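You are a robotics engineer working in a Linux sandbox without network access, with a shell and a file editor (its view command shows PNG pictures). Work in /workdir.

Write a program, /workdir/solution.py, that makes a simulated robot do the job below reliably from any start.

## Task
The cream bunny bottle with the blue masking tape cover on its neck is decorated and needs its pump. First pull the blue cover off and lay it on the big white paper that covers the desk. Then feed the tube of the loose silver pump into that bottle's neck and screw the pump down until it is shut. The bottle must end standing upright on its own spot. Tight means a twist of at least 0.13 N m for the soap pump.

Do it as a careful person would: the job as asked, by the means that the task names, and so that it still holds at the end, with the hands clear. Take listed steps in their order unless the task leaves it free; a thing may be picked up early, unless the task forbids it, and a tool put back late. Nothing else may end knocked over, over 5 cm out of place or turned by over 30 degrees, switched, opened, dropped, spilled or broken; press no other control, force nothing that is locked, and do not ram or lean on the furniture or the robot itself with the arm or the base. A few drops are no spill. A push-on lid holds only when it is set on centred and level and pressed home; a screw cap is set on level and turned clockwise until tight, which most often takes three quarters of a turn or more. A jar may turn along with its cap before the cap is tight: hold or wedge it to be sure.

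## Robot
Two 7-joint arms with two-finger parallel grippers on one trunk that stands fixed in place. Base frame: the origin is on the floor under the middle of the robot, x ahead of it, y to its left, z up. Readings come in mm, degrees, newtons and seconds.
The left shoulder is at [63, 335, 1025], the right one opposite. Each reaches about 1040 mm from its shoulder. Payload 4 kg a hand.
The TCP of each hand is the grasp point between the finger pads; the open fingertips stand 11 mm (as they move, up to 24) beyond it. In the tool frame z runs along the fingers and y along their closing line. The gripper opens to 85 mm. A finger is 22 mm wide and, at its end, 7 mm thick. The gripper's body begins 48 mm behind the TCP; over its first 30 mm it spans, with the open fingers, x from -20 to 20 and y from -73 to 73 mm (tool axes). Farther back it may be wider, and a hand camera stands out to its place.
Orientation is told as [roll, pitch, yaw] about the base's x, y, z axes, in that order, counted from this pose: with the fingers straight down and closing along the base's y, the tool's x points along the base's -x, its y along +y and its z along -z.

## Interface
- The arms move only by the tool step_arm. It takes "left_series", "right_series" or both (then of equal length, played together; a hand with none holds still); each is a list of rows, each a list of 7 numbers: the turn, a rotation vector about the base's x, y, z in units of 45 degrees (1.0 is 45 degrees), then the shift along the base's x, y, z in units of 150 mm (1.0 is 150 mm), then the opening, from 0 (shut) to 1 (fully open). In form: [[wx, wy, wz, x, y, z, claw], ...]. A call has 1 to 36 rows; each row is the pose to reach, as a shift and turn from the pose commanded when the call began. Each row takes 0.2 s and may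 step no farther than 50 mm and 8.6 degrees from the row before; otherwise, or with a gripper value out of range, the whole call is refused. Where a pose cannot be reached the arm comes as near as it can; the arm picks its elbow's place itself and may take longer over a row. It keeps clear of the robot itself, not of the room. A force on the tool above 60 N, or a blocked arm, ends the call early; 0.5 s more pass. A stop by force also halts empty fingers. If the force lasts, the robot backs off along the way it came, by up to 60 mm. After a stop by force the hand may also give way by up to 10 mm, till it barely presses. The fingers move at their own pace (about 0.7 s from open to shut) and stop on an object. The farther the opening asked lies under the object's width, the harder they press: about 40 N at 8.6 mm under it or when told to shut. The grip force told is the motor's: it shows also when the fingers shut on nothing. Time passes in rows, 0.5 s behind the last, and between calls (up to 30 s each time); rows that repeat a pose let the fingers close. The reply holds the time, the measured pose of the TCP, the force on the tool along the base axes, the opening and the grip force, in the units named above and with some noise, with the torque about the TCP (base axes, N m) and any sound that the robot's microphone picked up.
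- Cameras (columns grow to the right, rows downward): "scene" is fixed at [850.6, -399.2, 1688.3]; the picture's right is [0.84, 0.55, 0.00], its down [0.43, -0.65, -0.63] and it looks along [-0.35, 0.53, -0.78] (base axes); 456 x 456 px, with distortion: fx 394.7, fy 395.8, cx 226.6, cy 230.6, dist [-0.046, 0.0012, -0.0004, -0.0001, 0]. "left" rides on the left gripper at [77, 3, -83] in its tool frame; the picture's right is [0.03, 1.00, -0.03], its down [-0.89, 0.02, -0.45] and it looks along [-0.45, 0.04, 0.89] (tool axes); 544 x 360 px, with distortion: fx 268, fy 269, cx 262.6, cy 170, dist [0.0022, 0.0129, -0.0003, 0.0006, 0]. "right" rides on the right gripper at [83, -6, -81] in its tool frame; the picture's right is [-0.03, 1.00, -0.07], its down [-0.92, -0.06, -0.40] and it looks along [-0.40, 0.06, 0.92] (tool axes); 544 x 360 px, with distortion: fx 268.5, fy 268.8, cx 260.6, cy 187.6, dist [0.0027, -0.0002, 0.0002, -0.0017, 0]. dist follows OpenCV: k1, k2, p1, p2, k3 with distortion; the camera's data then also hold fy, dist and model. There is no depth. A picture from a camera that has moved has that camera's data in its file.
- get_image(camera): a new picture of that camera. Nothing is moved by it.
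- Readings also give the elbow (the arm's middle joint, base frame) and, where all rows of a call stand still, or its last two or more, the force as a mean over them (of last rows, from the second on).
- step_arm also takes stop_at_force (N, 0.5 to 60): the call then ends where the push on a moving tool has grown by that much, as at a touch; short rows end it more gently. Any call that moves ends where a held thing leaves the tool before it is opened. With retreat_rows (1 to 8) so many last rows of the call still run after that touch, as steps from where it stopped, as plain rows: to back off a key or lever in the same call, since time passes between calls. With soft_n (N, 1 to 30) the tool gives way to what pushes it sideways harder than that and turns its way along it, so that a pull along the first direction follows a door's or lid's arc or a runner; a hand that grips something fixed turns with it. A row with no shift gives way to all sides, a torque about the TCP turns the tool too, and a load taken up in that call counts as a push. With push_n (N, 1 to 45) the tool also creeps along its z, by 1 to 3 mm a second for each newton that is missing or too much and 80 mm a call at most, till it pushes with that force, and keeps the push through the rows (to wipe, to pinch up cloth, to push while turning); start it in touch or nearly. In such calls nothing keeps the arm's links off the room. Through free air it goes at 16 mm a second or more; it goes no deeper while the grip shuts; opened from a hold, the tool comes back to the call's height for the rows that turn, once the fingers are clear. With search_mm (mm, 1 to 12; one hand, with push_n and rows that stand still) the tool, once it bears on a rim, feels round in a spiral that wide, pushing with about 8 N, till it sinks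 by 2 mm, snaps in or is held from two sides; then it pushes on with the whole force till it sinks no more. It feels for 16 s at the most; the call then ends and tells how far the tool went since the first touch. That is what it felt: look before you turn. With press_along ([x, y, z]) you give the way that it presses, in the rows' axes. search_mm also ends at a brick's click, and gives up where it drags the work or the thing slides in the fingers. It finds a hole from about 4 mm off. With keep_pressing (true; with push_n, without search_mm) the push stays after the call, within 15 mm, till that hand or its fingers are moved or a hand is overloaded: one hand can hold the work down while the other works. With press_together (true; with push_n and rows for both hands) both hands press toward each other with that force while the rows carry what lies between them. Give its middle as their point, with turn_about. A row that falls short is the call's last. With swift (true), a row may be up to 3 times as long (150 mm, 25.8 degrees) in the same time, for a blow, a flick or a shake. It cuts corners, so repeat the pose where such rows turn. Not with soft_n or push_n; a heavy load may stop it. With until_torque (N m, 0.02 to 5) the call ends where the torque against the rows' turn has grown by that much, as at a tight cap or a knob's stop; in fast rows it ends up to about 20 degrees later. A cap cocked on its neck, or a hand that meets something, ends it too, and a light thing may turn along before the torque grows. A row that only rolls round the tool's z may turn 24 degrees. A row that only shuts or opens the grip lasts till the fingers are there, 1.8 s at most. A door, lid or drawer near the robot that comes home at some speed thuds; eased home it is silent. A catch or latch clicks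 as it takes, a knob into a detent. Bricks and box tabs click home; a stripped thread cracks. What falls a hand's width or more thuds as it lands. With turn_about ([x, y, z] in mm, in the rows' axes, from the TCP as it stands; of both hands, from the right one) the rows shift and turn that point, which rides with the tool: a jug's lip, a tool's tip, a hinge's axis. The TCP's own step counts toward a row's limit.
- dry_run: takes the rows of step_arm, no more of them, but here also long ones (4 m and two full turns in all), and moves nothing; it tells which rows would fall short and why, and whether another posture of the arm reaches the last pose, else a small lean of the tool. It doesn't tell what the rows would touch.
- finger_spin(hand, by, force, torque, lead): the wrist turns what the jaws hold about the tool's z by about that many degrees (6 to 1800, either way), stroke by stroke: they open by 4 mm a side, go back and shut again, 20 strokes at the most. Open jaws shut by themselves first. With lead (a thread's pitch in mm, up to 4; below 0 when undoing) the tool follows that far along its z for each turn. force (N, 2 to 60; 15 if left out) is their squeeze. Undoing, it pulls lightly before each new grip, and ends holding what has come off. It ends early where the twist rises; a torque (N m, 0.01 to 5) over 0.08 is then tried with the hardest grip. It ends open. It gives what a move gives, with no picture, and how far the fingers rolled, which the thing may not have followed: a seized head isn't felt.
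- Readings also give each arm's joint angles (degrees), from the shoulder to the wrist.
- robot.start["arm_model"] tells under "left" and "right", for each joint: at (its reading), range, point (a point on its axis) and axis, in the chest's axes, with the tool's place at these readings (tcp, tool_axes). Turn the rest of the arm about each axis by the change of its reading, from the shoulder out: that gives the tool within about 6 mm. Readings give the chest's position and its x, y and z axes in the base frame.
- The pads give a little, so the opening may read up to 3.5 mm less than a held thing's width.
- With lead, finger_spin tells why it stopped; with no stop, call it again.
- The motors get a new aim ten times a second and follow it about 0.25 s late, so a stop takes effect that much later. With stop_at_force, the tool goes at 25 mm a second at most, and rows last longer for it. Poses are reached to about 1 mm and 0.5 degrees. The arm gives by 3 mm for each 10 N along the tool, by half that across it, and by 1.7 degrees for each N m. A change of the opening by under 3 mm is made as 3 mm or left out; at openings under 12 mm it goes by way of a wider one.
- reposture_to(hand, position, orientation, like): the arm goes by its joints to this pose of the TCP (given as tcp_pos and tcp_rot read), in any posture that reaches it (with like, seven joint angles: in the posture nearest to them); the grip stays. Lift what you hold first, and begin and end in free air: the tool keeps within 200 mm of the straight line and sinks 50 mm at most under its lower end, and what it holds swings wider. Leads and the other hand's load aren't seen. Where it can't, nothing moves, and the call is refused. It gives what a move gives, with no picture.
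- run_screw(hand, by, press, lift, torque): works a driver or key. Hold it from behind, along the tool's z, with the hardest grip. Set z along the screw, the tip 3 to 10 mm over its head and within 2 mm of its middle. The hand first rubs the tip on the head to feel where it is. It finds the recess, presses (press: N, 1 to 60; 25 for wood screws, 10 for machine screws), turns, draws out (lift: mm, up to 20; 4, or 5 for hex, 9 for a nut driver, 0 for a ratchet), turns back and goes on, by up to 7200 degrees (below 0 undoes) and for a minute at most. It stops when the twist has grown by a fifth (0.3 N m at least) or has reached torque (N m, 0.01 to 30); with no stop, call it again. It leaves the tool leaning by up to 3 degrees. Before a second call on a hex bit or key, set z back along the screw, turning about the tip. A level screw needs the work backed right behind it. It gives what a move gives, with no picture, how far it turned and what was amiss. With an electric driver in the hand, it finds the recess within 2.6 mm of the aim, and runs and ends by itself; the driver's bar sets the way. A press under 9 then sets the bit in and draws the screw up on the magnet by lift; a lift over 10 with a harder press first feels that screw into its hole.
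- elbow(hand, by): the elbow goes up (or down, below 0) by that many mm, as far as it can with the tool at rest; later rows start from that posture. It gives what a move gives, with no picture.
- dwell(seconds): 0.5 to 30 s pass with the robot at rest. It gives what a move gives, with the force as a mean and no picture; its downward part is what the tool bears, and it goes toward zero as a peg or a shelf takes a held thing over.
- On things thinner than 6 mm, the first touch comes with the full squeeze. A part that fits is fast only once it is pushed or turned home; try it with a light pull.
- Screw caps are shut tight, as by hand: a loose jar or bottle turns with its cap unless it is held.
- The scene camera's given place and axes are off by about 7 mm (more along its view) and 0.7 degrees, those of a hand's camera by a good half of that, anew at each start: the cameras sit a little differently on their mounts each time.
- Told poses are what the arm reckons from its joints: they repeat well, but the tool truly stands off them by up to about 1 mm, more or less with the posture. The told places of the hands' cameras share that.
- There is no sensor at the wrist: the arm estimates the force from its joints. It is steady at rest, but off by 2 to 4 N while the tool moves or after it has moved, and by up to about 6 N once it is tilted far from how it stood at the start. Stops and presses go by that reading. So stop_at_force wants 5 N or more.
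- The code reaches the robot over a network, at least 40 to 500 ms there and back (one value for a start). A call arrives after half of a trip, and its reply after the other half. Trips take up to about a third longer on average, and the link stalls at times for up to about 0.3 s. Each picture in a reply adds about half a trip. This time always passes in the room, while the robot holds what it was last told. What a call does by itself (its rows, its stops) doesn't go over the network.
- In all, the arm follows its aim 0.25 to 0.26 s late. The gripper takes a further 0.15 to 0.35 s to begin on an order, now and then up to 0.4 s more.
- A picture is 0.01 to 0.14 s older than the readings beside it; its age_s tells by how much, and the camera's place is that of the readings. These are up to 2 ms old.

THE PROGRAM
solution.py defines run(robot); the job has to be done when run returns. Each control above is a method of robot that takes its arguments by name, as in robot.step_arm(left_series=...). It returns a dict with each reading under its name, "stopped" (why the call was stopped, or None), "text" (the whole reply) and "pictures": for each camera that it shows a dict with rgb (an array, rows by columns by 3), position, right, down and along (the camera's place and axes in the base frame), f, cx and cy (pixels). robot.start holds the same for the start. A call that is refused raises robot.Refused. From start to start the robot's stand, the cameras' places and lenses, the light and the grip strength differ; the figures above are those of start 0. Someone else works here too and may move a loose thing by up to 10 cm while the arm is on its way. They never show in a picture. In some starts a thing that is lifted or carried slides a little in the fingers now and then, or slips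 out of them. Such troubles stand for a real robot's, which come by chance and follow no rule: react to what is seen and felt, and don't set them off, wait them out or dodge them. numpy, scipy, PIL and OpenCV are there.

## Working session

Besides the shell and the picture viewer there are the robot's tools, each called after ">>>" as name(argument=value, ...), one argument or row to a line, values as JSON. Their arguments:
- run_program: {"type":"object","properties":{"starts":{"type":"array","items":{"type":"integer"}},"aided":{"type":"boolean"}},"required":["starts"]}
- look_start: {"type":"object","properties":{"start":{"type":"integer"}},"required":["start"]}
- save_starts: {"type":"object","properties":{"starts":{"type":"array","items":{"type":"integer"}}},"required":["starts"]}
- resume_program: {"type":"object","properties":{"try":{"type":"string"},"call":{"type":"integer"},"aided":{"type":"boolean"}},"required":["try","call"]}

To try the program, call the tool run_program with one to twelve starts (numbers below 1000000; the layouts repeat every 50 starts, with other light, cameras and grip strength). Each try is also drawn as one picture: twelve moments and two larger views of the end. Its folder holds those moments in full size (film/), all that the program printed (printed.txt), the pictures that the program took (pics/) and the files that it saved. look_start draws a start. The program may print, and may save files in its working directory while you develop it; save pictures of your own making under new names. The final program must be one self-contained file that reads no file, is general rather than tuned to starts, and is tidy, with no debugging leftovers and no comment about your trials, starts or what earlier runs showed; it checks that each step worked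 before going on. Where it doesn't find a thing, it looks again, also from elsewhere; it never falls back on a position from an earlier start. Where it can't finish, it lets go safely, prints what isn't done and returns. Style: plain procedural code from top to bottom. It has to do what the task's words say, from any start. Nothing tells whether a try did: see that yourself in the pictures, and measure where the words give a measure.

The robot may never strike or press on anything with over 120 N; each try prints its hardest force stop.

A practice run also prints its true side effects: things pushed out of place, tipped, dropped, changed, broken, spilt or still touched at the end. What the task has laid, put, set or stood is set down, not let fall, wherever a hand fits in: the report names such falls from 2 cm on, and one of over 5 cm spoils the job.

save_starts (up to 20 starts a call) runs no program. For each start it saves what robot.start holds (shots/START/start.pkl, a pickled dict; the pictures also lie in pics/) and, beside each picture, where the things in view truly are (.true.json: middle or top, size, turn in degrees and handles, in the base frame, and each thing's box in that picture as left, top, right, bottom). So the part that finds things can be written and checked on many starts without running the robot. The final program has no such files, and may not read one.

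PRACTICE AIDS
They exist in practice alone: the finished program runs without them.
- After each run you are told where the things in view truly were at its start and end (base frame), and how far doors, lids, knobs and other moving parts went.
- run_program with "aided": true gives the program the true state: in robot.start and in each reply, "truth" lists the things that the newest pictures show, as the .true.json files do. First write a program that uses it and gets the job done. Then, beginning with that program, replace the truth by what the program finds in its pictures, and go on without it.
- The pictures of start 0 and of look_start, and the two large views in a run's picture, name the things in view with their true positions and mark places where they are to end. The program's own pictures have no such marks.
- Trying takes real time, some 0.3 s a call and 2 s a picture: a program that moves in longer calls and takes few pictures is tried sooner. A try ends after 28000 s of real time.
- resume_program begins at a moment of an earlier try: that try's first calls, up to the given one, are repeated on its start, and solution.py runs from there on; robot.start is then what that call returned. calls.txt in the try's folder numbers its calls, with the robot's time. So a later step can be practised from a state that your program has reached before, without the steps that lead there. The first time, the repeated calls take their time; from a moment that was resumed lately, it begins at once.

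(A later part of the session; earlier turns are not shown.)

```bash
cd /workdir/dev && cat p7_cover.py p8_pump.py p9_run.py off.py sub.py tile.py
```

```text
# ---------------------------------------------------------------- the bottle and its cover

def hold_bottle(job):
    """Take the bottle by its foot with the left hand, from the side that has room."""
    size = job["size"]
    for _ in range(4):
        choices = []
        for azimuth, pitch in itertools.product(range(-110, -15, 3), (22, 25)):
            place, axes = job["foot"] + 21 * UP - 8 * level(azimuth), attitude(azimuth, pitch)
            cost = crowding(job, "left", way_in(job, "left", place, axes, 75)) + 0.4 * abs(azimuth + 70) + 4 * pitch
            choices.append((cost, azimuth, place, axes))
        _, job["left azimuth"], place, axes = min(choices, key=lambda choice: choice[0])
        log("left", min(choices, key=lambda choice: choice[0])[:2], axes[2, 2])  #D
        hover = place - 75 * axes[:, 2]
        travel(job, "left", raised(job, "left", hover, axes, job["foot"][2] + 190), axes)
        cover = cover_at_height(look(job, "left"), job["foot"] + COVER_MIDDLE * size * UP)
        log("left sees", None if cover is None else cover - job["foot"])  #D
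        if cover is None or np.linalg.norm((cover - job["foot"])[:2]) > 6:
            cover = find_cover(look_round(job, job["foot"] + COVER_MIDDLE * size * UP), needed=3)
            require(cover is not None, "the bottle is no longer to be seen")
            job["foot"][:2] = cover[:2]
            continue
        arrive(job, "left", hover, axes)
        arrive(job, "left", place, axes, pace=12)
        if abs(grip(job, "left", 0) - FOOT_WIDTH * size) < 6:
            return
        let_go(job, "left")
    raise RuntimeError("the left hand gets no hold of the bottle")


def let_go(job, hand):
    grip(job, hand, 85 if hand == "left" else 60)
    nudge(job, hand, -75 * pose(job, hand)[1][:, 2], pace=15)
    rise(job, hand)


def cover_grasp(job, middle_point, azimuth, pitch):
    axes = attitude(azimuth, pitch)
    return middle_point + 5.5 * job["size"] * UP - 16 * axes[:, 2], axes


def choose_spot(job, pitch):
    """The grasp pose that sets the cover on bare paper, away from the bottle and the pump."""
    desk, (collar, pump_axes) = job["desk"], job["pump"]
    places, room = desk["places"][::3, ::3].reshape(-1, 3), desk["room"][::3, ::3].ravel()
    pump = collar + np.outer(np.linspace(-125, 45, 12) * job["size"], pump_axes[:, 2])
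    to_pump = np.linalg.norm(places[:, None] - pump, axis=2).min(1)
    to_bottle = np.linalg.norm(places - job["foot"], axis=1)
    costs = (2 * np.maximum(0, 45 - room) + 2 * np.maximum(0, 65 - to_pump) + 0.1 * to_bottle
             + 2 * np.maximum(0, 50 - desk["paper"][::3, ::3].ravel()))
    usable = (room > 12) & (to_bottle > 90) & ((places - job["foot"]) @ level(job["left azimuth"]) > 0)
    choices = []
    for spot, cost in zip(places[usable], costs[usable]):
        for azimuth in range(-15, 61, 15):
            place, axes = cover_grasp(job, spot + 10 * job["size"] * UP, azimuth, pitch)
            poses = [(place + k * UP, axes) for k in (0, 60)]
            choices.append((cost + crowding(job, "right", poses, True) + 0.1 * abs(azimuth - 25), place, axes))
    require(choices, "the paper has no free spot for the cover")
    return min(choices, key=lambda choice: choice[0])


def pull_cover(job):
    """Pull the cover straight up off the neck; gives the pose for setting it down."""
    size = job["size"]
    cover = job["foot"] + COVER_MIDDLE * size * UP
    choices = []
    for pitch in (35, 45):
        spot_cost, *spot = choose_spot(job, pitch)
        for azimuth in range(job["left azimuth"] + 75, 91, 5):
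            place, axes = cover_grasp(job, cover, azimuth, pitch)
            cost = crowding(job, "right", way_in(job, "right", place, axes, 60) + [(place + 45 * UP, axes)])
            choices.append((cost + spot_cost + 0.3 * abs(azimuth - 35) - 0.5 * pitch, place, axes, spot))
    _, place, axes, spot = min(choices, key=lambda choice: choice[0])
    log("cover", _, bearing(axes[:, 2]), axes[2, 2], spot[0] - job["foot"], bearing(spot[1][:, 2]))  #D
    job["opening"]["right"] = 60
    travel(job, "right", place - 60 * axes[:, 2], axes)
    for attempt in range(4):
        seen = cover_at_height(look(job, "right"), cover)
        log("right sees", None if seen is None else seen - cover)  #D
        if seen is None or np.linalg.norm(seen - cover) > 12:
            require(attempt, "the cover is not on the bottle that is held")
            return spot
        arrive(job, "right", place + seen - cover, axes, pace=15)
        if abs(grip(job, "right", 0) - COVER_WIDTH * size) < 8:
            nudge(job, "right", 45 * UP, pace=3)
            if gap(job, "right") > 15:
                return spot
        grip(job, "right", 60)
        arrive(job, "right", place - 60 * axes[:, 2], axes)
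    raise RuntimeError("the cover does not come off")


def set_cover_down(job, place, axes):
    """Carry the held cover over its spot and lower it till it touches; false if it slipped out."""
    if gap(job, "right") > 10:
        here = pose(job, "right")
        above = raised(job, "right", place, axes, max(here[0][2], job["foot"][2] + 190))
        if crowding(job, "right", [(spot, axes) for spot in np.linspace(here[0], above, 6)]) > 10:
            rise(job, "right")
            above = raised(job, "right", place, axes, job["foot"][2] + FREE_AIR)
        move(job, "right", above, axes, pace=25)
    if gap(job, "right") > 10:
        move(job, "right", place + 60 * UP, axes, pace=25)
    if gap(job, "right") > 10:
        move(job, "right", place + 18 * UP, axes, pace=15)
    while gap(job, "right") > 10 and pose(job, "right")[0][2] > place[2] + 12:
        move(job, "right", place - 6 * UP, axes, pace=1.5, stop_at_force=7)
        break
    held = gap(job, "right") > 10
    grip(job, "right", 55)
    nudge(job, "right", 50 * UP, pace=15)
    return held


def move_cover(job):
    place, axes = pull_cover(job)
    laid = set_cover_down(job, place, axes)
    seen = cover_at_height(look(job, "right"), place + 16 * axes[:, 2] - 5.5 * job["size"] * UP)
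    log("laid", laid, None if seen is None else seen - job["foot"])  #D
    require(laid, "cover lost")


# ---------------------------------------------------------------- the pump

def collar_grasp(collar, azimuth, back=0.0):
    """The right hand's pose at the upright collar, or drawn back from it."""
    axes = attitude(azimuth, SIDE_PITCH)
    return collar + (COLLAR_BITE + 0.4 * back) * UP - back * level(azimuth) - 13 * axes[:, 2], axes


def choose_stroke(job):
    """The azimuths between which the right hand has room to swing round the neck."""
    collar = job["foot"] + COLLAR_SHUT * job["size"] * UP
    azimuths = np.arange(job["left azimuth"] + 80, 96, 3)
    costs = [crowding(job, "right", [collar_grasp(collar, a, back) for back in (0, 20, 40)]) for a in azimuths]
    spans = [(max(costs[i:j + 1]) - 0.6 * (azimuths[j] - azimuths[i]) + 0.004 * (azimuths[j] + azimuths[i] - 80) ** 2, j, i)
             for i, j in itertools.combinations(range(len(azimuths)), 2) if 20 <= azimuths[j] - azimuths[i] <= 54]
    _, first, last = min(spans)
    log("stroke", azimuths[first], azimuths[last], np.round(costs))  #D
    return float(azimuths[first]), float(azimuths[last])


def measure_mouth(job):
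    """Find the middle of the open mouth with the hand turned as it will be to set the pump in."""
    mouth = job["foot"] + NECK_TOP * job["size"] * UP
    place, axes = collar_grasp(mouth, job["stroke"][0])
    job["opening"]["right"] = 85
    travel(job, "right", place + 60 * UP - 50 * axes[:, 2], axes)
    views = [look(job, "right")]
    for shift in (50 * UP - 60 * level(job["stroke"][0] + 50), 12 * UP):
        arrive(job, "right", place + shift, axes, pace=25)
        views.append(look(job, "right"))
    found, _, support = fit_shape(views, NECK, job["size"], mouth, np.eye(3), 2 * np.eye(3))
    log("mouth", found - mouth, support, dev_mouth(found))  #D
    return found


def pump_grasp(job, collar, pump_axes):
    axes = attitude(bearing(-pump_axes[:, 2]), 91 - SIDE_PITCH, False)
    return collar + COLLAR_BITE * pump_axes[:, 2] - 13 * axes[:, 2], axes


def pick_pump(job):
    """Take the lying pump by its collar, so that it hangs upright from a hand at the side."""
    size = job["size"]
    job["opening"]["right"] = 60
    for _ in range(6):
        collar, pump_axes = job["pump"]
        place, axes = pump_grasp(job, collar, pump_axes)
        log("pick", crowding(job, "right", way_in(job, "right", place, axes, 60), True))  #D
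        travel(job, "right", place + 150 * UP, axes)
        views = [look(job, "right")]
        arrive(job, "right", place + 60 * UP, axes)
        views.append(look(job, "right"))
        found, found_axes, support = fit_lying_pump(views, size, collar, pump_axes, 2)
        log("pump seen", found - collar, support, dev_pump(found, found_axes))  #D
        if support < 0.2:
            rise(job, "right")
            views = [look(job, "right")]
            job["pump"] = find_lying_pump(views, size, np.r_[collar[:2], job["foot"][2]], 260)[:2]
            continue
        place, axes = pump_grasp(job, found, found_axes)
        arrive(job, "right", place, axes, pace=12)
        if abs(grip(job, "right", 0) - COLLAR_WIDTH * size) < 4:
            place, axes = pose(job, "right")
            job["held"] = (found - place) @ axes, axes.T @ found_axes
            nudge(job, "right", 60 * UP, pace=12)
            return
        grip(job, "right", 60)
    raise RuntimeError("the pump cannot be picked up")


def measure_held_pump(job):
    """Update how the pump sits in the right hand; gives its collar and axes."""
    place, axes = pose(job, "right")
    collar, pump_axes = place + axes @ job["held"][0], axes @ job["held"][1]
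    turns = [4 * axes[:, 1], 6 * pump_axes[:, 2], np.cross(axes[:, 1], pump_axes[:, 2])]
    log("held before", dev_pump(collar, pump_axes))  #D
    collar, pump_axes, support = fit_shape([look(job, "right")], PUMP, job["size"], collar, pump_axes, axes.T * [[2], [1.2], [2]], turns)
    look(job, "scene")  #D
    log("held", job["held"][0], (collar - place) @ axes, support, dev_pump(collar, pump_axes))  #D
    job["held"] = (collar - place) @ axes, axes.T @ pump_axes
    return collar, pump_axes


def upright_pose(job, collar):
    """The right hand's pose that holds the pump upright with its collar at a place."""
    offset, held_axes = job["held"]
    axes = attitude(job["stroke"][0], np.degrees(np.arctan2(-held_axes[2, 2], held_axes[0, 2])))
    return collar - axes @ offset, axes


def feed_pump(job):
    """Lower the tube through the mouth and settle the collar on the thread."""
    size, mouth = job["size"], job["mouth"]
    travel(job, "right", *upright_pose(job, mouth + (TUBE_LENGTH * size + 30) * UP), load=100)
    measure_held_pump(job)
    arrive(job, "right", *upright_pose(job, mouth + (TUBE_LENGTH * size + 10) * UP), pace=10)
    measure_held_pump(job)
    move(job, "right", *upright_pose(job, mouth + 40 * UP), pace=5, stop_at_force=7)
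    measure_held_pump(job)
    move(job, "right", *upright_pose(job, mouth + 14 * UP), pace=5, stop_at_force=7)
    move(job, "right", *upright_pose(job, mouth - 8 * UP), pace=1.5, stop_at_force=7)
    collar, _ = measure_held_pump(job)
    log("depth", (collar - mouth) / size)  #D
    if collar[2] > mouth[2] + 2:
        follow(job, {"right": [pose(job, "right")] * 3}, push_n=8, search_mm=4, press_along=[0, 0, -1])
        collar, _ = measure_held_pump(job)
        log("depth", (collar - mouth) / size)  #D
    require(collar[2] < mouth[2] + 2, "not seated")


def twist(job, hand):
    """The torque about the bottle's axis that a resting hand feels."""
    lever = pose(job, hand)[0] - job["foot"]
    return job["now"][hand + "_wrist_torque"][2] + np.cross(lever, job["now"][hand + "_force"])[2]


def turn_collar(job, centre, angle, **options):
    """Swing the gripping hand clockwise round the neck; gives how far it got."""
    place, axes = pose(job, "right")
    path = [(centre + turn(-a * UP) @ (place - centre) - THREAD_LEAD * a / 360 * UP, turn(-a * UP) @ axes)
            for a in np.linspace(0, angle, int(angle / 1.5) + 2)[1:]]
    follow(job, {"right": path}, **options)
    return bearing(axes[:, 2]) - bearing(pose(job, "right")[1][:, 2])


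def push_spout_past(job, collar):
    """Push the spout round with the shut fingertips, past the side from which the hand grips."""
    azimuth = job["stroke"][0]
    axes, toward, left = attitude(azimuth, SIDE_PITCH), -level(azimuth), level(azimuth + 90)
    hub = collar + 39 * job["size"] * UP - 24 * axes[:, 2]
    arc = [(33 * np.cos(a), (33 if a > 0 else 70) * np.sin(a) - 8) for a in np.radians(np.arange(-60, 63, 4))]
    path = [(hub + out * toward + across * left, axes) for out, across in arc]
    nudge(job, "right", 55 * UP, pace=20)
    job["opening"]["right"] = 0
    arrive(job, "right", path[0][0] + 35 * UP, axes, pace=15)
    arrive(job, "right", path[0][0], axes, pace=10)
    follow(job, {"right": path}, stop_at_force=8)
    nudge(job, "right", 25 * toward - 5 * left, pace=10)


def screw_pump(job):
    first, last = job["stroke"]
    place, axes = pose(job, "right")
    centre = place + axes @ (job["held"][0] * [1, 0, 1])
    collar, pump_axes = place + axes @ job["held"][0], axes @ job["held"][1]
    total = 0
    for _ in range(30):
        dev_twist(job)  #D
        turned = turn_collar(job, centre, first - last, until_torque=0.6)
        stopped = job["now"]["stopped"]
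        dev_twist(job)  #D
        total += turned
        log("turned", turned, total, stopped)  #D
        grip(job, "right", COLLAR_WIDTH * job["size"] + 14)
        move(job, "right", *collar_grasp(centre, first - turned, 38), pace=15)
        follow(job, {"right": [collar_grasp(centre, a, 38) for a in np.linspace(first - turned, first, 9)]})
        pump_axes = turn(-turned * UP) @ pump_axes
        for _ in range(3):
            view = look(job, "right")
            angles = np.arange(0, 360, 3)
            scores = [edge_support([view], SPOUT, job["size"], collar, turn(a * UP) @ pump_axes, blur=1)[0] for a in angles]
            pump_axes = turn(angles[np.argmax(scores)] * UP) @ pump_axes
            collar, pump_axes, support = fit_shape([view], COLLAR + HEAD + SPOUT, job["size"], collar, pump_axes, np.eye(3), np.diag([1, 1, 3]))
            side = (first - bearing(pump_axes[:, 0])) % 360 - 180
            log("on bottle", angles[np.argmax(scores)], max(scores), collar - job["mouth"], support, side, dev_pump(collar, pump_axes))  #D
            if abs(side) > 52:
                break
            push_spout_past(job, centre)
            total += 65 - side
            job["opening"]["right"] = COLLAR_WIDTH * job["size"] + 14
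            arrive(job, "right", *collar_grasp(centre, first, 38), pace=10)
        if stopped and total > 350:
            return
        arrive(job, "right", *collar_grasp(centre - THREAD_LEAD * min(total, 360) / 360 * UP, first), pace=12)
        grip(job, "right", 0)


# ---------------------------------------------------------------- the job

def run(robot):
    warnings.simplefilter("ignore")
    job = {"robot": robot, "now": robot.start, "model": robot.start["arm_model"],
           "chest": np.array(robot.start["chest position"], float), "opening": {"left": 85, "right": 85}}
    dev_start(job)  #D
    try:
        survey(job)
        hold_bottle(job)
        move_cover(job)
        job["stroke"] = choose_stroke(job)
        job["mouth"] = measure_mouth(job)
        pick_pump(job)
        feed_pump(job)
        screw_pump(job)
        rise(job, "right")
        let_go(job, "left")
    except (RuntimeError, robot.Refused) as trouble:
        print("Not done:", trouble)
    except Exception:  #D
        dev_crash()  #D
    dev_end(job)  #D
import pickle,glob,time,sys,os
for f in sorted(glob.glob('/workdir/dev/p[0-9]_*.py')): exec(compile(open(f).read(),f,'exec'))
from tile import tile
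np.set_printoptions(precision=2,suppress=True,linewidth=200)
def survey(d,recal=False):
    raw=pickle.load(open(d+'/views.pkl','rb')); T=raw[-1]['truth']
    V=[make_view(r['cam'],r,r.get('tool')) for r in raw]
    f='/workdir/dev/cache/'+d.split('/')[-1]+'.pkl'
    if recal or not os.path.exists(f): pickle.dump(calibrate(V),open(f,'wb'))
    M=pickle.load(open(f,'rb'))
    return [corrected(v,M) for v in V],T,M,V
def draw(v,rods,size,place,axes,zoom=3,half=60,col=(0,255,0)):
    rr=[(np.multiply(a, size), np.multiply(b, size), radius * size) for a, b, radius in rods]
    p,_=outline(rr,(v['eye']-place)@axes); px=project(v,place+p@axes.T); c=np.clip((px.min(0)+px.max(0))/2,0,[544,360])
    A=np.array([[zoom,0,(half-c[0])*zoom],[0,zoom,(half-c[1])*zoom]],float)
    im=cv2.warpAffine(v['rgb'][:,:,::-1].copy(),A,(int(2*half*zoom),)*2,flags=cv2.INTER_CUBIC)
    for q in px@A[:,:2].T+A[:,2]: cv2.circle(im,tuple(int(x) for x in np.rint(q)),1,col,-1)
    return im
def true_pump(T):
    s=T['soap dispenser bottle']['size'][2]/145; a=-unit(T['soap pump plunger']['axis'])
    return np.array(T['soap pump']['centre'])+50*s*a,a
import json
def loadpic(f,M=None):
    j=json.load(open(f[:-4]+'.json')); j['rgb']=cv2.imread(f)[:,:,::-1].copy()
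    cam=f[:-4].split('_')[-1]; v=make_view(cam,j)
    return corrected(v,M) if M else v
def load(d):
    D=pickle.load(open(glob.glob('/workdir/runs/'+d)[0]+'/dev.pkl','rb')); J=D['job']; V=[]
    for v in D['views']:
        v['rgb']=cv2.imdecode(v['rgb'],1); v['visible']=cv2.imdecode(v['visible'],0); v['raw']=(v['eye'],v['axes'])
        V.append(corrected(v,J['mounts']) if 'mounts' in J else v)
    return V,J
def mapim(J):
    D=J['desk']
    rgb=np.nan_to_num(np.exp(D['plan']@np.linalg.inv(np.float32([[1 / 3, 1, -1], [1 / 3, 0, 2], [1 / 3, -1, -1]])))-20).clip(0,255).astype(np.uint8)[:,:,::-1].copy()
    return np.vstack([rgb,cv2.applyColorMap((D['heights']/270*255).clip(0,255).astype(np.uint8),cv2.COLORMAP_JET)])
def true_pump(T):
    s=T['soap dispenser bottle']['size'][2]/145; a=-unit(T['soap pump plunger']['axis'])
    return np.array(T['soap pump']['centre'])+52.2*s*a,a
def log(*a): print(*a)
def sub(f,*pairs):
    s=open(f).read()
    for a,b in zip(pairs[::2],pairs[1::2]):
        assert a in s,(f,a); s=s.replace(a,b)
    open(f,'w').write(s)
def between(f,a,b,new):
    s=open(f).read(); i=s.index(a); j=s.index(b,i) if b else len(s); open(f,'w').write(s[:i]+new+s[j:])
import sys,cv2,numpy as np,os
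def tile(fs,cols,scale,out='/workdir/dev/t.png',labels=None):
    ims=[]
    for i,f in enumerate(fs):
        im=cv2.imread(f) if isinstance(f,str) else f
        im=cv2.resize(im,None,fx=scale,fy=scale,interpolation=cv2.INTER_CUBIC if scale>1 else cv2.INTER_AREA)
        lab=labels[i] if labels else ('/'.join(f.split('/')[-3::2]) if isinstance(f,str) else '')
        cv2.putText(im,lab,(3,14),0,0.45,(0,255,255),1); ims.append(im)
    H=max(i.shape[0] for i in ims);W=max(i.shape[1] for i in ims)
    rows=(len(ims)+cols-1)//cols
    o=np.zeros((rows*H,cols*W,3),np.uint8)
    for k,i in enumerate(ims): o[k//cols*H:k//cols*H+i.shape[0],k%cols*W:k%cols*W+i.shape[1]]=i
    cv2.imwrite(out,o)
if __name__=='__main__': tile(sys.argv[3:],int(sys.argv[1]),float(sys.argv[2]))
```

```bash
cd /workdir && grep -E "^ right|^ left|^    [bc] |heard" runs/015_start14/log.txt | cut -c1-150; cat dev/e8.py; sed -n '/cover/,$p' runs/014_start14/log.txt | head -30 | cut -c1-220
```

```text
 right 152.0 [789.2, 40.2, 863.2] [0.0, 44.9, -142.9] F [-0.7, -0.1, -2.2] M [-0.35, -0.17, -0.21] gap 29.9 49.3 q [19.2, 56.0, -8.1, 69.3, -21.7, 12.
 left 152.0 [792.2, 53.4, 733.8] [-0.3, 67.6, 127.0] F [3.7, 0.0, 1.2] M [-0.22, -0.04, -0.06] gap 62.7 48.4 q [2.9, 76.2, -3.6, 74.9, 64.0, -48.3, -2
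    b [797.0, 46.0, 782.0] -89.0 0
    c [797.0, 46.0, 846.0] -89.0 0
heard: pop
 right 153.2 [789.4, 39.9, 865.4] [0.2, 44.9, -142.8] F [0.3, -0.8, -7.4] M [-0.14, -0.3, -0.21] gap 29.9 48.6 q [19.3, 55.8, -7.9, 69.4, -21.7, 12.4,
 left 153.2 [792.7, 53.1, 735.7] [-0.6, 67.9, 126.7] F [3.0, 0.2, 4.7] M [-0.16, -0.06, -0.01] gap 62.7 49.2 q [2.9, 76.1, -3.7, 74.9, 63.9, -48.5, -2
['heard: pop']
    b [797.0, 46.0, 784.0] -89.0 0
    c [797.0, 46.0, 849.0] -89.0 0
 right 154.4 [789.6, 40.1, 867.7] [0.2, 44.9, -142.8] F [0.7, -0.2, -9.3] M [-0.15, -0.33, -0.22] gap 29.9 48.9 q [19.5, 55.6, -7.6, 69.2, -21.6, 12.8
 left 154.4 [792.8, 53.1, 736.8] [-0.6, 67.9, 126.7] F [3.0, -0.2, 5.4] M [-0.2, -0.09, 0.03] gap 62.7 47.8 q [2.9, 76.0, -3.7, 74.9, 63.9, -48.5, -25
    b [798.0, 46.0, 785.0] -89.0 0
    c [798.0, 46.0, 851.0] -89.0 0
 right 155.6 [789.7, 39.7, 870.6] [0.3, 44.9, -142.7] F [0.8, 0.8, -10.0] M [-0.27, -0.35, -0.2] gap 29.9 48.7 q [19.5, 55.3, -7.5, 69.2, -21.6, 13.0,
 left 155.6 [793.2, 52.7, 738.0] [-0.8, 68.0, 126.5] F [2.4, 0.1, 6.4] M [-0.18, -0.18, -0.05] gap 62.7 47.9 q [2.9, 75.9, -3.7, 74.9, 63.9, -48.6, -2
    b [798.0, 45.0, 786.0] -89.0 0
    c [798.0, 46.0, 853.0] -89.0 0
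 right 156.8 [790.0, 40.0, 872.5] [0.3, 44.8, -142.7] F [1.0, 0.4, -11.5] M [-0.24, -0.36, -0.28] gap 29.9 48.5 q [19.7, 55.2, -7.2, 69.0, -21.6, 13.4
 left 156.8 [793.4, 52.6, 738.7] [-0.8, 68.1, 126.5] F [2.3, -0.3, 7.6] M [-0.15, -0.12, -0.07] gap 62.7 48.0 q [2.9, 75.9, -3.7, 74.9, 63.9, -48.6, -
    b [798.0, 45.0, 787.0] -89.0 0
    c [798.0, 46.0, 855.0] -89.0 0
 right 158.0 [790.0, 40.3, 874.7] [0.3, 44.8, -142.7] F [1.7, 0.4, -11.9] M [-0.24, -0.26, -0.25] gap 29.9 48.8 q [19.8, 55.0, -7.0, 68.8, -21.5, 13.8
 left 158.0 [793.9, 52.8, 739.8] [-0.8, 68.1, 126.5] F [2.4, -0.2, 8.3] M [-0.11, 0.0, -0.06] gap 62.7 48.3 q [2.9, 75.8, -3.7, 74.9, 63.9, -48.6, -25
    b [798.0, 45.0, 788.0] -89.0 0
    c [798.0, 46.0, 857.0] -89.0 0
 right 159.2 [789.7, 39.9, 876.1] [0.3, 44.7, -142.7] F [2.5, 0.4, -11.9] M [-0.19, -0.18, -0.2] gap 29.9 49.7 q [19.9, 54.9, -6.8, 68.7, -21.5, 14.1,
 left 159.2 [793.8, 52.6, 739.8] [-1.0, 68.2, 126.3] F [2.0, -0.3, 8.6] M [-0.12, 0.02, -0.02] gap 62.7 48.2 q [2.9, 75.8, -3.7, 75.0, 63.8, -48.6, -2
    b [798.0, 45.0, 788.0] -89.0 1
    c [798.0, 46.0, 859.0] -89.0 0
 right 160.4 [789.5, 39.7, 876.7] [0.2, 44.6, -142.8] F [3.0, 0.6, -11.6] M [-0.15, -0.2, -0.19] gap 29.9 48.5 q [20.0, 54.8, -6.7, 68.7, -21.5, 14.4,
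 left 160.4 [793.5, 52.5, 739.3] [-1.1, 68.2, 126.2] F [1.2, -0.6, 7.9] M [-0.13, -0.1, 0.02] gap 62.7 48.1 q [2.9, 75.9, -3.7, 75.0, 63.8, -48.7, -25
    b [798.0, 45.0, 788.0] -89.0 1
    c [797.0, 46.0, 859.0] -89.0 0
 right 161.6 [788.6, 39.7, 877.8] [0.1, 44.4, -142.8] F [3.5, 1.0, -11.6] M [-0.19, -0.21, -0.2] gap 29.9 48.7 q [20.1, 54.6, -6.5, 68.7, -21.5, 14.6,
 left 161.6 [793.0, 51.9, 739.0] [-1.4, 68.2, 125.9] F [0.9, -0.9, 8.2] M [-0.05, -0.12, -0.01] gap 62.7 47.9 q [3.0, 75.9, -3.7, 75.0, 63.7, -48.7, -
    b [797.0, 45.0, 788.0] -89.0 1
    c [796.0, 45.0, 861.0] -89.0 0
 right 162.8 [788.6, 39.9, 879.3] [0.0, 44.3, -142.9] F [2.9, 1.1, -11.5] M [-0.13, -0.15, -0.2] gap 29.9 49.2 q [20.2, 54.5, -6.3, 68.4, -21.4, 15.2,
 left 162.8 [793.1, 52.1, 739.2] [-1.4, 68.2, 125.9] F [1.2, -0.9, 8.0] M [-0.06, -0.12, 0.02] gap 62.7 47.7 q [2.9, 75.8, -3.7, 75.0, 63.7, -48.7, -2
    b [797.0, 45.0, 788.0] -89.0 1
    c [797.0, 46.0, 862.0] -89.0 0
 right 164.0 [788.8, 39.8, 880.5] [-0.1, 44.1, -143.0] F [2.7, 1.4, -10.9] M [-0.14, -0.11, -0.23] gap 29.9 48.7 q [20.2, 54.4, -6.1, 68.2, -21.4, 15.
 left 164.0 [793.1, 51.9, 739.1] [-1.5, 68.2, 125.8] F [1.3, -1.5, 7.8] M [-0.04, -0.16, 0.02] gap 62.7 48.2 q [3.0, 75.9, -3.7, 75.0, 63.6, -48.7, -2
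    b [797.0, 45.0, 788.0] -89.0 1
    c [796.0, 45.0, 863.0] -89.0 1
 right 165.2 [787.7, 39.8, 881.5] [-0.2, 44.0, -143.1] F [2.8, 1.4, -11.4] M [-0.13, -0.1, -0.22] gap 29.9 48.5 q [20.3, 54.3, -5.9, 68.2, -21.4, 16.0
 left 165.2 [793.0, 51.7, 739.0] [-1.7, 68.2, 125.7] F [1.6, -1.3, 8.0] M [-0.03, -0.15, -0.02] gap 62.4 47.0 q [3.0, 75.9, -3.7, 75.1, 63.6, -48.7, -
    b [797.0, 45.0, 788.0] -89.0 2
    c [796.0, 46.0, 864.0] -89.0 1
 right 166.4 [787.5, 40.0, 883.8] [-0.4, 43.8, -143.2] F [2.2, 1.5, -11.4] M [-0.12, -0.18, -0.18] gap 29.9 48.4 q [20.4, 54.1, -5.8, 67.9, -21.4, 16.
 left 166.4 [793.3, 51.6, 739.7] [-1.6, 68.2, 125.8] F [2.2, -1.6, 8.4] M [0.0, -0.11, -0.02] gap 62.4 46.0 q [3.0, 75.8, -3.7, 75.0, 63.6, -48.6, -25
    b [797.0, 45.0, 788.0] -89.0 2
    c [795.0, 46.0, 866.0] -89.0 1
 right 167.6 [787.3, 39.8, 884.3] [-0.5, 43.7, -143.2] F [1.8, 1.7, -11.5] M [-0.09, -0.23, -0.2] gap 29.9 48.3 q [20.5, 54.1, -5.6, 67.8, -21.3, 16.9
 left 167.6 [793.2, 51.6, 739.4] [-1.7, 68.2, 125.6] F [2.1, -1.9, 8.1] M [0.04, -0.09, 0.01] gap 62.4 45.9 q [3.0, 75.8, -3.7, 75.0, 63.6, -48.6, -25
    b [796.0, 46.0, 781.0] -88.0 0
    c [802.0, 48.0, 898.0] -89.0 2
 right 168.9 [789.9, 40.2, 907.7] [0.0, 45.0, -142.9] F [0.0, 1.0, -0.1] M [-0.28, -0.21, -0.18] gap 29.9 48.9 q [20.5, 52.3, -5.5, 67.8, -21.3, 17.3,
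 left 168.9 [791.7, 53.6, 731.5] [-0.5, 67.6, 126.8] F [2.6, -0.5, -1.8] M [-0.17, -0.02, 0.03] gap 60.9 39.9 q [3.0, 76.4, -3.6, 74.8, 63.8, -48.4, -
    b [797.0, 45.0, 781.0] -88.0 0
    c [798.0, 46.0, 890.0] -89.0 0
 right 170.1 [789.5, 39.9, 910.4] [0.0, 45.0, -142.9] F [0.0, 1.4, -0.5] M [-0.24, -0.26, -0.21] gap 29.9 48.6 q [20.5, 52.1, -5.3, 67.7, -21.3, 17.6,
 left 170.1 [791.9, 53.6, 732.0] [-0.6, 67.6, 126.8] F [2.6, -0.5, -1.9] M [-0.17, -0.03, 0.01] gap 60.9 39.7 q [3.0, 76.3, -3.6, 74.8, 63.8, -48.4, -
    b [797.0, 45.0, 782.0] -88.0 0
    c [798.0, 46.0, 893.0] -89.0 0
def run(robot):
    init(robot)
    pic('right'); pic('scene'); pic('left')
    for k in range(16):
        r=move('right',S['right'][0]+UP*3); show('right'); show('left'); 
        if 'heard' in r['text']: print([l for l in r['text'].split('\n') if 'heard' in l])
        pic('scene' if k%2 else 'right'); tr('b','c')
        if r['stopped']: break
cover -11.77 37.0 -0.71 [ -13.8  -101.66   26.26] 30.0
    r 141.4 [ -80.65 -301.97  394.98] az 45.3 pt 45.1 F [0.4, 1.0, -0.3] M -0.11 gap 60.4 q [-10  29  -1  74 -43  56  72] 
    r 144.5 [-43.05 -32.17 329.98] az 37.1 pt 45.1 F [-0.5, 0.1, -0.4] M -0.11 gap 60.4 q [ 22  38   0  69 -20  30  29] [ 22  38   0  69 -21  30  29]
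    r 146.2 [-43.15 -33.17 192.88] az 37.0 pt 45.0 F [0.4, 1.4, -1.2] M -0.03 gap 60.4 q [ 16  48 -10  79 -22  10  37] 
  view 18 right
right sees [ 0.94 -1.28  0.  ]
    r 148.2 [ -7.95  -7.87 150.38] az 37.1 pt 45.1 F [0.4, 0.3, 0.6] M -0.18 gap 60.4 q [ 19  56  -8  70 -22  12  36] 
    r 150.1 [ -8.15  -7.67 150.88] az 37.1 pt 45.0 F [-0.3, 0.0, -0.1] M -0.25 gap 29.9 q [ 19  56  -8  70 -22  12  36] 
    r 154.2 [ -8.85  -8.67 165.18] az 36.7 pt 46.6 F [0.7, -0.2, -4.2] M -0.11 gap 29.9 q [ 21  55  -5  68 -21  16  33] 
      ! heard: pop
      ! stops so far: 1
      ! stopped in row 15 (right hand): the arm was blocked; the commanded pose is now the measured one
    r 155.7 [-14.75 -81.17 180.78] az 33.7 pt 44.5 F [16.6, 26.0, -17.6] M -0.18 gap 30.8 q [ 11  50 -12  78 -22   9  35] 
      ! stops so far: 1
    r 157.9 [ -13.45 -122.27   95.18] az 26.6 pt 45.4 F [1.4, 0.6, 0.1] M -0.04 gap 0.0 q [  9  56 -13  83 -19  -3  37] 
      ! stops so far: 1
      ! stopped in row 4 (right hand): the held thing left the tool; the commanded pose is now the measured one
    r 159.8 [ -13.35 -122.47   95.48] az 26.4 pt 45.4 F [0.5, 1.0, -0.3] M -0.2 gap 55.3 q [  9  56 -13  83 -19  -3  37] 
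      ! stops so far: 1
    r 161.3 [ -13.65 -122.27  145.58] az 26.6 pt 45.4 F [-0.3, 0.5, -0.7] M -0.23 gap 55.3 q [ 11  51 -10  83 -20   3  35] 
      ! stops so far: 1
  view 19 right
laid False None
end 161.3 176.11
```

```bash
cd /workdir && ls runs/014_start1 runs/014_start1/film; grep -v "view" runs/014_start1/log.txt | cut -c1-200 | sed -n '38,140p'
```

```text
runs/014_start1:
calls.txt
dev.pkl
film
film.png
log.txt
pics
printed.txt
solution.py

runs/014_start1/film:
00_0s.png
01_27s.png
02_39s.png
03_70s.png
04_99s.png
05_148s.png
06_180s.png
07_222s.png
08_246s.png
09_288s.png
10_339s.png
11_430s.png
    l 147.7 [-39.2   66.87  48.88] az -59.2 pt 22.1 F [0.5, -0.3, -1.8] M -0.04 gap 85.2 q [-18  68  -4  88 -92  60 154] 
    l 150.1 [-4.9   5.57 21.48] az -58.6 pt 22.2 F [1.0, 0.8, -0.9] M -0.14 gap 85.2 q [-12  73  -7  82 -97  55 154] 
    l 152.4 [-4.3   6.47 20.18] az -58.7 pt 22.3 F [1.4, 0.7, -1.7] M -0.25 gap 61.2 q [-12  73  -7  82 -97  55 154] 
cover -11.97 36.0 -0.71 [ -25.8  -101.66   26.89] 30.0
    r 154.9 [ -79.5  -302.23  399.58] az 45.2 pt 45.0 F [3.0, 4.3, -0.6] M 0.04 gap 60.4 q [  3  20   0  83 -40  48  61] 
    r 159.1 [-43.2  -31.13 329.58] az 36.0 pt 45.2 F [3.6, 3.5, -0.5] M 0.07 gap 60.4 q [36 38  1 65 -3 32  3] [35 38  0 66 -2 31  2]
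    r 160.9 [-44.1  -32.63 199.08] az 36.0 pt 45.0 F [3.4, 4.9, -0.6] M -0.04 gap 60.4 q [35 46  0 77 -3 12  4] 
right sees [ 1.65 -2.29  0.  ]
    r 163.6 [ -7.    -7.93 157.08] az 36.0 pt 45.0 F [4.9, 4.3, -0.1] M 0.43 gap 60.4 q [35 54  0 67 -3 14  4] 
    r 165.9 [ -7.3   -8.13 156.98] az 36.0 pt 45.0 F [4.6, 4.2, 0.4] M 0.4 gap 31.2 q [34 54  0 67 -3 14  4] 
    r 169.9 [ -6.7   -8.43 202.38] az 36.0 pt 45.0 F [4.5, 5.2, -0.7] M -0.03 gap 31.2 q [35 51  0 65 -3 19  4] 
      ! heard: pop
    r 171.6 [ -26.6  -101.83  201.78] az 30.6 pt 45.0 F [2.7, 6.0, -0.3] M -0.24 gap 31.2 q [30 43  0 83 -4 10  3] 
    r 173.6 [ -25.5  -101.33   86.48] az 29.5 pt 45.0 F [5.2, 3.9, 0.8] M 0.19 gap 31.2 q [30 54  0 86 -3 -4  3] 
    r 175.1 [ -25.6  -101.63   44.88] az 30.1 pt 44.6 F [3.4, 4.8, 0.2] M -0.02 gap 31.2 q [ 30  58  -1  86  -2 -10   3] 
    r 179.6 [ -25.1  -101.53   27.28] az 29.8 pt 44.8 F [3.3, 3.9, 1.0] M 0.0 gap 31.2 q [ 30  60  -1  86  -2 -11   3] 
      ! stopped in row 16 (right hand): the force on the tool changed by as much as was asked; the commanded pose now lies on the row's line, as far along as the tool got
    r 181.8 [ -26.1  -102.03   27.08] az 29.8 pt 45.3 F [3.7, 4.3, 0.2] M -0.05 gap 54.8 q [ 30  60   0  85  -3 -10   3] 
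    r 183.5 [ -26.5  -102.03   76.88] az 29.9 pt 45.4 F [3.8, 4.3, -0.7] M -0.01 gap 54.8 q [30 54  0 86 -3 -5  3] 
laid True [-16.35 -98.01  10.05]
stroke 75 21 [  0.   0.   0.   0.   0.   0.   0.   0.   0.   0.   0.   0.   0.   0.   0.   0.   0.   0.   0.   0.   0.   0.   0.   0. 395.]
    r 186.5 [ -26.6  -102.03  330.08] az 30.4 pt 45.6 F [5.1, 4.4, -1.0] M 0.09 gap 85.2 q [31 35  1 71 -2 30  2] 
    r 189.9 [-49.3  -79.93 329.88] az 62.7 pt 46.9 F [3.1, 2.9, -0.1] M 0.2 gap 85.2 q [ 23  40   2  61 -37  50  47] [ 22  43   1  67 -42  43  54]
    r 194.0 [-15.2  -57.53 329.48] az 75.1 pt 20.0 F [4.7, 3.4, -0.7] M 0.52 gap 85.2 q [ 13  50  -2  63 -80  56 106] [ 14  50   0  64 -81  57 106]
    r 195.6 [-14.9  -57.53 230.68] az 74.8 pt 19.8 F [5.7, 4.5, 0.2] M 0.76 gap 85.2 q [ 11  58  -6  68 -85  52 121] 
    r 197.8 [ 30.9  -60.23 202.28] az 75.1 pt 20.1 F [3.7, 2.5, -0.8] M 0.59 gap 85.2 q [ 11  66  -4  54 -81  55 113] 
    r 200.0 [ -3.8  -11.83 166.58] az 75.0 pt 20.0 F [4.5, 3.9, -0.4] M 0.58 gap 85.2 q [ 15  67  -6  61 -88  49 122] 
mouth [ 1.68 -2.1  -1.75] 0.71 | err [ 1.97  0.02 -1.5 ] tilt 1
pick 0.0
    r 203.6 [ -3.1  -12.03 328.98] az 75.0 pt 20.1 F [3.9, 4.9, 0.1] M 0.41 gap 60.4 q [ 17  54  -1  56 -78  54 100] 
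    r 207.1 [-109.8   -58.93  328.88] az 80.8 pt 52.6 F [1.6, 3.1, 1.1] M 0.23 gap 60.4 q [ 23  42  -2  54 -32  65 124] [ 23  43   0  59 -36  61 129]
    r 211.0 [-117.1  -200.43  330.38] az 8.6 pt 70.9 F [1.9, 2.3, -0.1] M -0.04 gap 60.4 q [ 30  32   1  62   7  67 158] [ 30  32   0  62   7  68 158]
    r 212.7 [-116.6  -200.93  177.58] az 9.4 pt 71.1 F [1.5, 1.9, 0.6] M 0.13 gap 60.4 q [ 29  39   0  80  10  44 153] 
    r 214.9 [-117.8  -200.33   87.18] az 8.3 pt 71.1 F [1.3, 2.9, 0.3] M 0.13 gap 60.4 q [ 31  46   2  85  10  32 151] 
pump seen [-0.53  0.81  0.  ] 0.53 | err [-0.61  0.82  0.36] axis err [-0.03  0.18  0.  ] yaw -85.0 tilt 89 h 15.0 pl -0.0 btilt 1 byaw -87.0
    r 217.9 [-117.7  -199.83   27.68] az 9.3 pt 70.8 F [2.4, 2.2, 0.5] M 0.23 gap 60.4 q [ 31  52   2  87  12  24 149] 
    r 220.3 [-117.7  -199.83   28.38] az 9.3 pt 70.8 F [2.2, 2.3, 0.6] M 0.24 gap 31.6 q [ 31  51   2  87  12  24 149] 
    r 222.2 [-117.1  -199.43   88.78] az 9.3 pt 70.8 F [2.2, 2.2, -0.7] M 0.07 gap 31.6 q [ 31  46   2  85  10  31 151] 
    r 225.1 [-117.1  -200.03  429.58] az 9.3 pt 70.8 F [1.2, 2.3, 0.7] M 0.17 gap 31.6 q [ 29  34  -1  42   7  86 160] 
    r 229.4 [-95.2  -60.23 429.88] az 76.7 pt 52.1 F [2.3, 2.6, -0.5] M 0.29 gap 31.6 q [ 23  44  -2  32 -28  80 116] [ 23  42   0  43 -31  72 121]
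    r 233.4 [ -1.2  -14.83 430.38] az 75.2 pt 20.4 F [4.4, 4.2, -0.6] M 0.41 gap 31.6 q [ 16  50  -4  44 -65  57  82] [ 17  50   0  45 -69  58  83]
    r 235.2 [ -2.   -14.23 302.88] az 74.8 pt 20.3 F [4.2, 3.1, -0.4] M 0.43 gap 31.6 q [ 14  56  -9  58 -74  49 103] 
held before | err [0.21 0.3  1.08] axis err [ 0.72 -0.09  0.  ] yaw 88.0 tilt 0 h 294.2 pl -0.0 btilt 1 byaw -87.0
held [-2.68  0.   14.7 ] [-2.45  0.27 15.25] 0.58 | err [ 0.62 -0.19  1.12] axis err [-0.21 -0.53 -0.  ] yaw 88.0 tilt 0 h 294.2 pl -0.0 btilt 1 byaw -87.0
    r 238.0 [ -2.2  -15.53 282.98] az 74.8 pt 20.8 F [5.0, 4.2, -1.0] M 0.79 gap 31.6 q [ 13  57 -10  58 -75  48 105] 
held before | err [ 0.85 -0.07  1.1 ] axis err [-0.38 -0.69  0.  ] yaw 88.0 tilt 0 h 274.2 pl -0.0 btilt 1 byaw -87.0
held [-2.45  0.27 15.25] [-2.78  0.84 15.41] 0.54 | err [ 0.42 -0.19 -0.28] axis err [ 0.16  0.51 -0.01] yaw 88.0 tilt 0 h 275.2 pl -0.0 btilt 1 byaw -87.0
    r 244.2 [ -2.9  -14.43 191.78] az 75.4 pt 20.1 F [4.3, 3.2, -0.1] M 0.75 gap 31.6 q [ 12  65 -13  60 -80  46 118] 
held before | err [0.61 1.09 0.69] axis err [0.   0.97 0.  ] yaw 89.0 tilt 0 h 183.2 pl -0.0 btilt 1 byaw -87.0
held [-2.78  0.84 15.41] [-3.61  0.73 15.5 ] 0.42 | err [ 0.44  0.92 -1.12] axis err [ 0.22  1.55 -0.01] yaw 89.0 tilt 0 h 184.2 pl -0.0 btilt 1 byaw -87.0
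    r 247.9 [ -2.   -14.83 167.18] az 74.8 pt 19.2 F [4.8, 3.9, -0.4] M 0.75 gap 31.6 q [ 11  68 -14  61 -82  45 123] 
    r 251.2 [ -2.4  -14.73 159.28] az 74.8 pt 18.9 F [4.1, 4.2, -0.7] M 0.55 gap 31.6 q [ 11  69 -15  61 -83  45 125] 
      ! stopped in row 12 (right hand): the force on the tool changed by as much as was asked; the commanded pose now lies on the row's line, as far along as the tool got
held before | err [ 0.68  0.79 -0.31] axis err [0.17 1.62 0.03] yaw 88.0 tilt 2 h 151.2 pl -0.0 btilt 1 byaw -87.0
held [-3.61  0.73 15.5 ] [-4.33  0.52 15.83] 0.4 | err [ 0.5   0.92 -1.1 ] axis err [1.18 1.94 0.02] yaw 88.0 tilt 2 h 151.2 pl -0.0 btilt 1 byaw -87.0
depth [0.01 0.33 6.04]
    r 256.9 [ -2.9  -15.33 150.68] az 75.3 pt 19.4 F [5.0, 3.9, 0.1] M 0.67 gap 31.6 q [ 11  69 -15  60 -82  45 124] 
      ! the right tool went since the first touch: [-0.3, -0.6, -8.9]
      ! stopped in row 3 (right hand): it sank and bears again, or is held from two sides; the commanded pose is now the measured one
held before | err [ 0.31  0.24 -0.85] axis err [ 1.22  1.15 -0.01] yaw 88.0 tilt 0 h 142.2 pl -0.0 btilt 0 byaw -87.0
held [-4.33  0.52 15.83] [-4.84  0.42 15.75] 0.37 | err [ 0.14  0.03 -1.3 ] axis err [ 1.43  2.   -0.03] yaw 88.0 tilt 0 h 142.2 pl -0.0 btilt 0 byaw -87.0
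depth [-0.82 -0.51 -3.09]
    twist L,R [-1.81 -0.56 -1.77 66.02 66.31 66.01] [-0.2, 0.7, -1.0] [5.0, 3.9, -0.2]
    r 270.9 [-11.5   -7.83 149.68] az 22.7 pt 19.5 F [4.8, 5.5, -1.0] M -0.21 gap 31.6 q [  72   72   57   87 -175   26  118] 
    r 272.0 [-12.    -7.63 149.68] az 21.3 pt 19.5 F [5.3, 5.6, -1.3] M -0.19 gap 31.6 q [  73   73   59   86 -176   24  116] 
    twist L,R [-14.07 -11.94 -15.45 -16.85 -11.65 -15.75] [2.0, 0.7, -1.6] [5.1, 4.5, 0.4]
turned 53.96 53.96 None
    r 278.2 [-11.2   -7.13 149.78] az 21.2 pt 19.4 F [5.6, 5.1, -2.2] M -0.14 gap 46.4 q [  73   74   59   86 -176   24  116] 
    r 279.9 [-46.5  -20.73 163.78] az 21.1 pt 20.2 F [6.1, 5.6, -1.1] M -0.21 gap 46.0 q [  80   74   67   94 -166   28  102] 
    r 282.7 [-13.3  -51.03 163.48] az 74.9 pt 19.9 F [4.5, 3.2, -1.1] M 0.58 gap 46.0 q [  41   78   65   69 -138   90  110] 
on bottle 0 0.77 [-0.37 -0.56 -2.6 ] 0.58 -48.5 | err [ 0.6  -0.02  0.2 ] axis err [ 0.6   1.13 -0.  ] yaw 34.0 tilt 0 h 141.2 pl -0.0 btilt 0 byaw -87.0
    r 285.3 [-13.4  -51.23 218.18] az 74.8 pt 19.9 F [4.2, 4.2, -0.6] M 0.51 gap 46.0 q [  41   74   67   69 -135   91  106] 
    r 287.7 [ 56.8  -58.03 223.18] az 75.2 pt 19.6 F [4.3, 3.4, -0.7] M 0.46 gap 0.0 q [  30   78   66   45 -135   84   96] 
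    r 289.5 [ 56.7  -57.83 187.68] az 75.1 pt 20.0 F [4.4, 3.3, -0.3] M 0.71 gap 0.0 q [  30   81   66   46 -137   83   99] 
    r 296.7 [-29.   -35.13 189.18] az 74.8 pt 20.4 F [4.2, 3.0, -0.6] M 0.65 gap 0.0 q [  44   76   67   72 -137   90  108] 
    r 298.4 [-31.1  -60.03 189.28] az 74.7 pt 20.3 F [4.8, 3.0, -1.1] M 0.62 gap 0.0 q [  43   75   66   74 -136   93  110] 
    r 300.1 [-12.4  -51.53 163.08] az 75.0 pt 20.1 F [4.2, 3.5, 0.1] M 0.58 gap 46.0 q [  40   79   66   68 -138   90  109] 
on bottle 255 0.63 [-0.13 -0.86 -2.82] 0.52 55.97 | err [ 0.84 -0.31  0.99] axis err [0.08 0.77 0.  ] yaw -74.0 tilt 0 h 140.2 pl -0.0 btilt 0 byaw -87.0
    r 302.9 [ -3.1  -14.03 145.78] az 75.0 pt 20.1 F [4.3, 3.1, -1.1] M 0.65 gap 46.0 q [  41   81   64   62 -139   84  107] 
    r 305.0 [ -2.8  -14.23 146.68] az 75.0 pt 20.1 F [4.9, 3.0, -0.9] M 0.65 gap 31.6 q [  41   81   64   62 -139   84  107] 
    twist L,R [-14.   -13.16 -12.57  63.1   63.1   63.11] [1.3, 1.0, -1.5] [5.0, 3.0, -0.7]
    r 317.4 [-11.2   -7.03 145.68] az 22.7 pt 20.2 F [5.1, 6.3, 0.0] M -0.16 gap 31.6 q [  74   77   66   86 -165   27  101] 
    r 318.6 [-11.2   -7.03 145.68] az 21.1 pt 20.3 F [5.3, 5.9, -0.2] M -0.21 gap 31.6 q [  76   78   67   86 -163   25   97] 
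    twist L,R [-10.31 -10.73 -10.03 -26.07 -26.77 -26.06] [1.3, 0.5, -2.0] [5.4, 5.7, 0.0]
turned 53.88 221.34 None
    r 325.1 [-11.3   -7.03 145.48] az 21.1 pt 19.9 F [6.0, 6.1, -1.9] M -0.41 gap 46.0 q [  76   79   68   86 -164   25   97] 
    r 326.6 [-46.2  -20.73 163.98] az 21.4 pt 20.1 F [6.0, 4.9, -2.2] M -0.18 gap 46.0 q [  81   77   71   94 -162   29   94] 
    r 329.5 [-12.4  -50.93 164.28] az 75.0 pt 19.8 F [2.7, 4.5, 0.3] M 0.26 gap 46.0 q [  41   80   69   68 -141   92  107] 
on bottle 357 0.56 [-0.11 -0.72 -3.83] 0.51 113.61 | err [ 0.86 -0.17 -0.03] axis err [ 0.61  0.92 -0.  ] yaw -127.0 tilt 0 h 140.2 pl -0.0 btilt 0 byaw -87.0
    r 332.3 [ -2.9  -13.73 145.48] az 75.0 pt 19.8 F [4.3, 2.7, -0.1] M 0.74 gap 46.0 q [  42   82   67   62 -142   86  106] 
    r 334.5 [ -2.6  -14.23 145.98] az 74.8 pt 20.0 F [3.3, 2.9, 1.8] M 0.59 gap 31.6 q [  42   82   67   62 -142   86  106] 
    twist L,R [-15.52 -15.66 -14.93  41.44  38.6   40.01] [2.1, 0.5, -1.7] [3.3, 2.9, 1.8]
    r 347.0 [-10.4   -7.33 145.58] az 22.2 pt 20.4 F [5.2, 5.6, -0.5] M -0.04 gap 31.6 q [  75   78   67   86 -163   26   98] 
    r 348.1 [-10.8   -6.83 145.48] az 20.9 pt 20.3 F [6.3, 4.8, -0.3] M -0.25 gap 31.6 q [  76   79   68   86 -162   25   94] 
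    twist L,R [ -8.34  -8.47  -8.32 -13.23 -14.47 -15.69] [0.9, 0.6, -1.6] [5.8, 5.2, -0.5]
turned 53.98 275.31 None
    r 354.3 [-10.6   -6.93 145.48] az 21.0 pt 20.4 F [5.6, 5.2, -0.7] M -0.25 gap 46.0 q [  76   79   68   86 -162   25   94] 
    r 356.0 [-46.5  -20.53 163.58] az 21.0 pt 19.9 F [5.8, 5.4, -1.0] M -0.14 gap 46.0 q [  81   78   72   94 -161   29   92] 
    r 358.9 [-12.9  -50.43 162.38] az 74.9 pt 20.1 F [4.0, 4.1, 0.5] M 0.41 gap 46.0 q [  42   81   71   69 -143   93  106] 
on bottle 3 0.56 [-0.08 -0.82 -4.02] 0.54 165.83 | err [ 0.89 -0.27  0.79] axis err [0.52 0.68 0.  ] yaw 179.0 tilt 1 h 139.2 pl -0.0 btilt 1 byaw -87.0
    r 361.6 [ -2.3  -14.43 145.88] az 75.1 pt 19.8 F [3.3, 3.0, 0.0] M 0.43 gap 46.0 q [  42   83   69   62 -144   86  105] 
    r 363.7 [ -2.6  -14.23 146.28] az 75.0 pt 19.7 F [2.9, 3.4, -0.3] M 0.37 gap 31.6 q [  42   83   69   62 -144   86  105] 
    twist L,R [-10.8  -12.31 -12.6   32.79  31.66  31.93] [1.6, 0.7, -1.4] [2.8, 3.3, -0.2]
```

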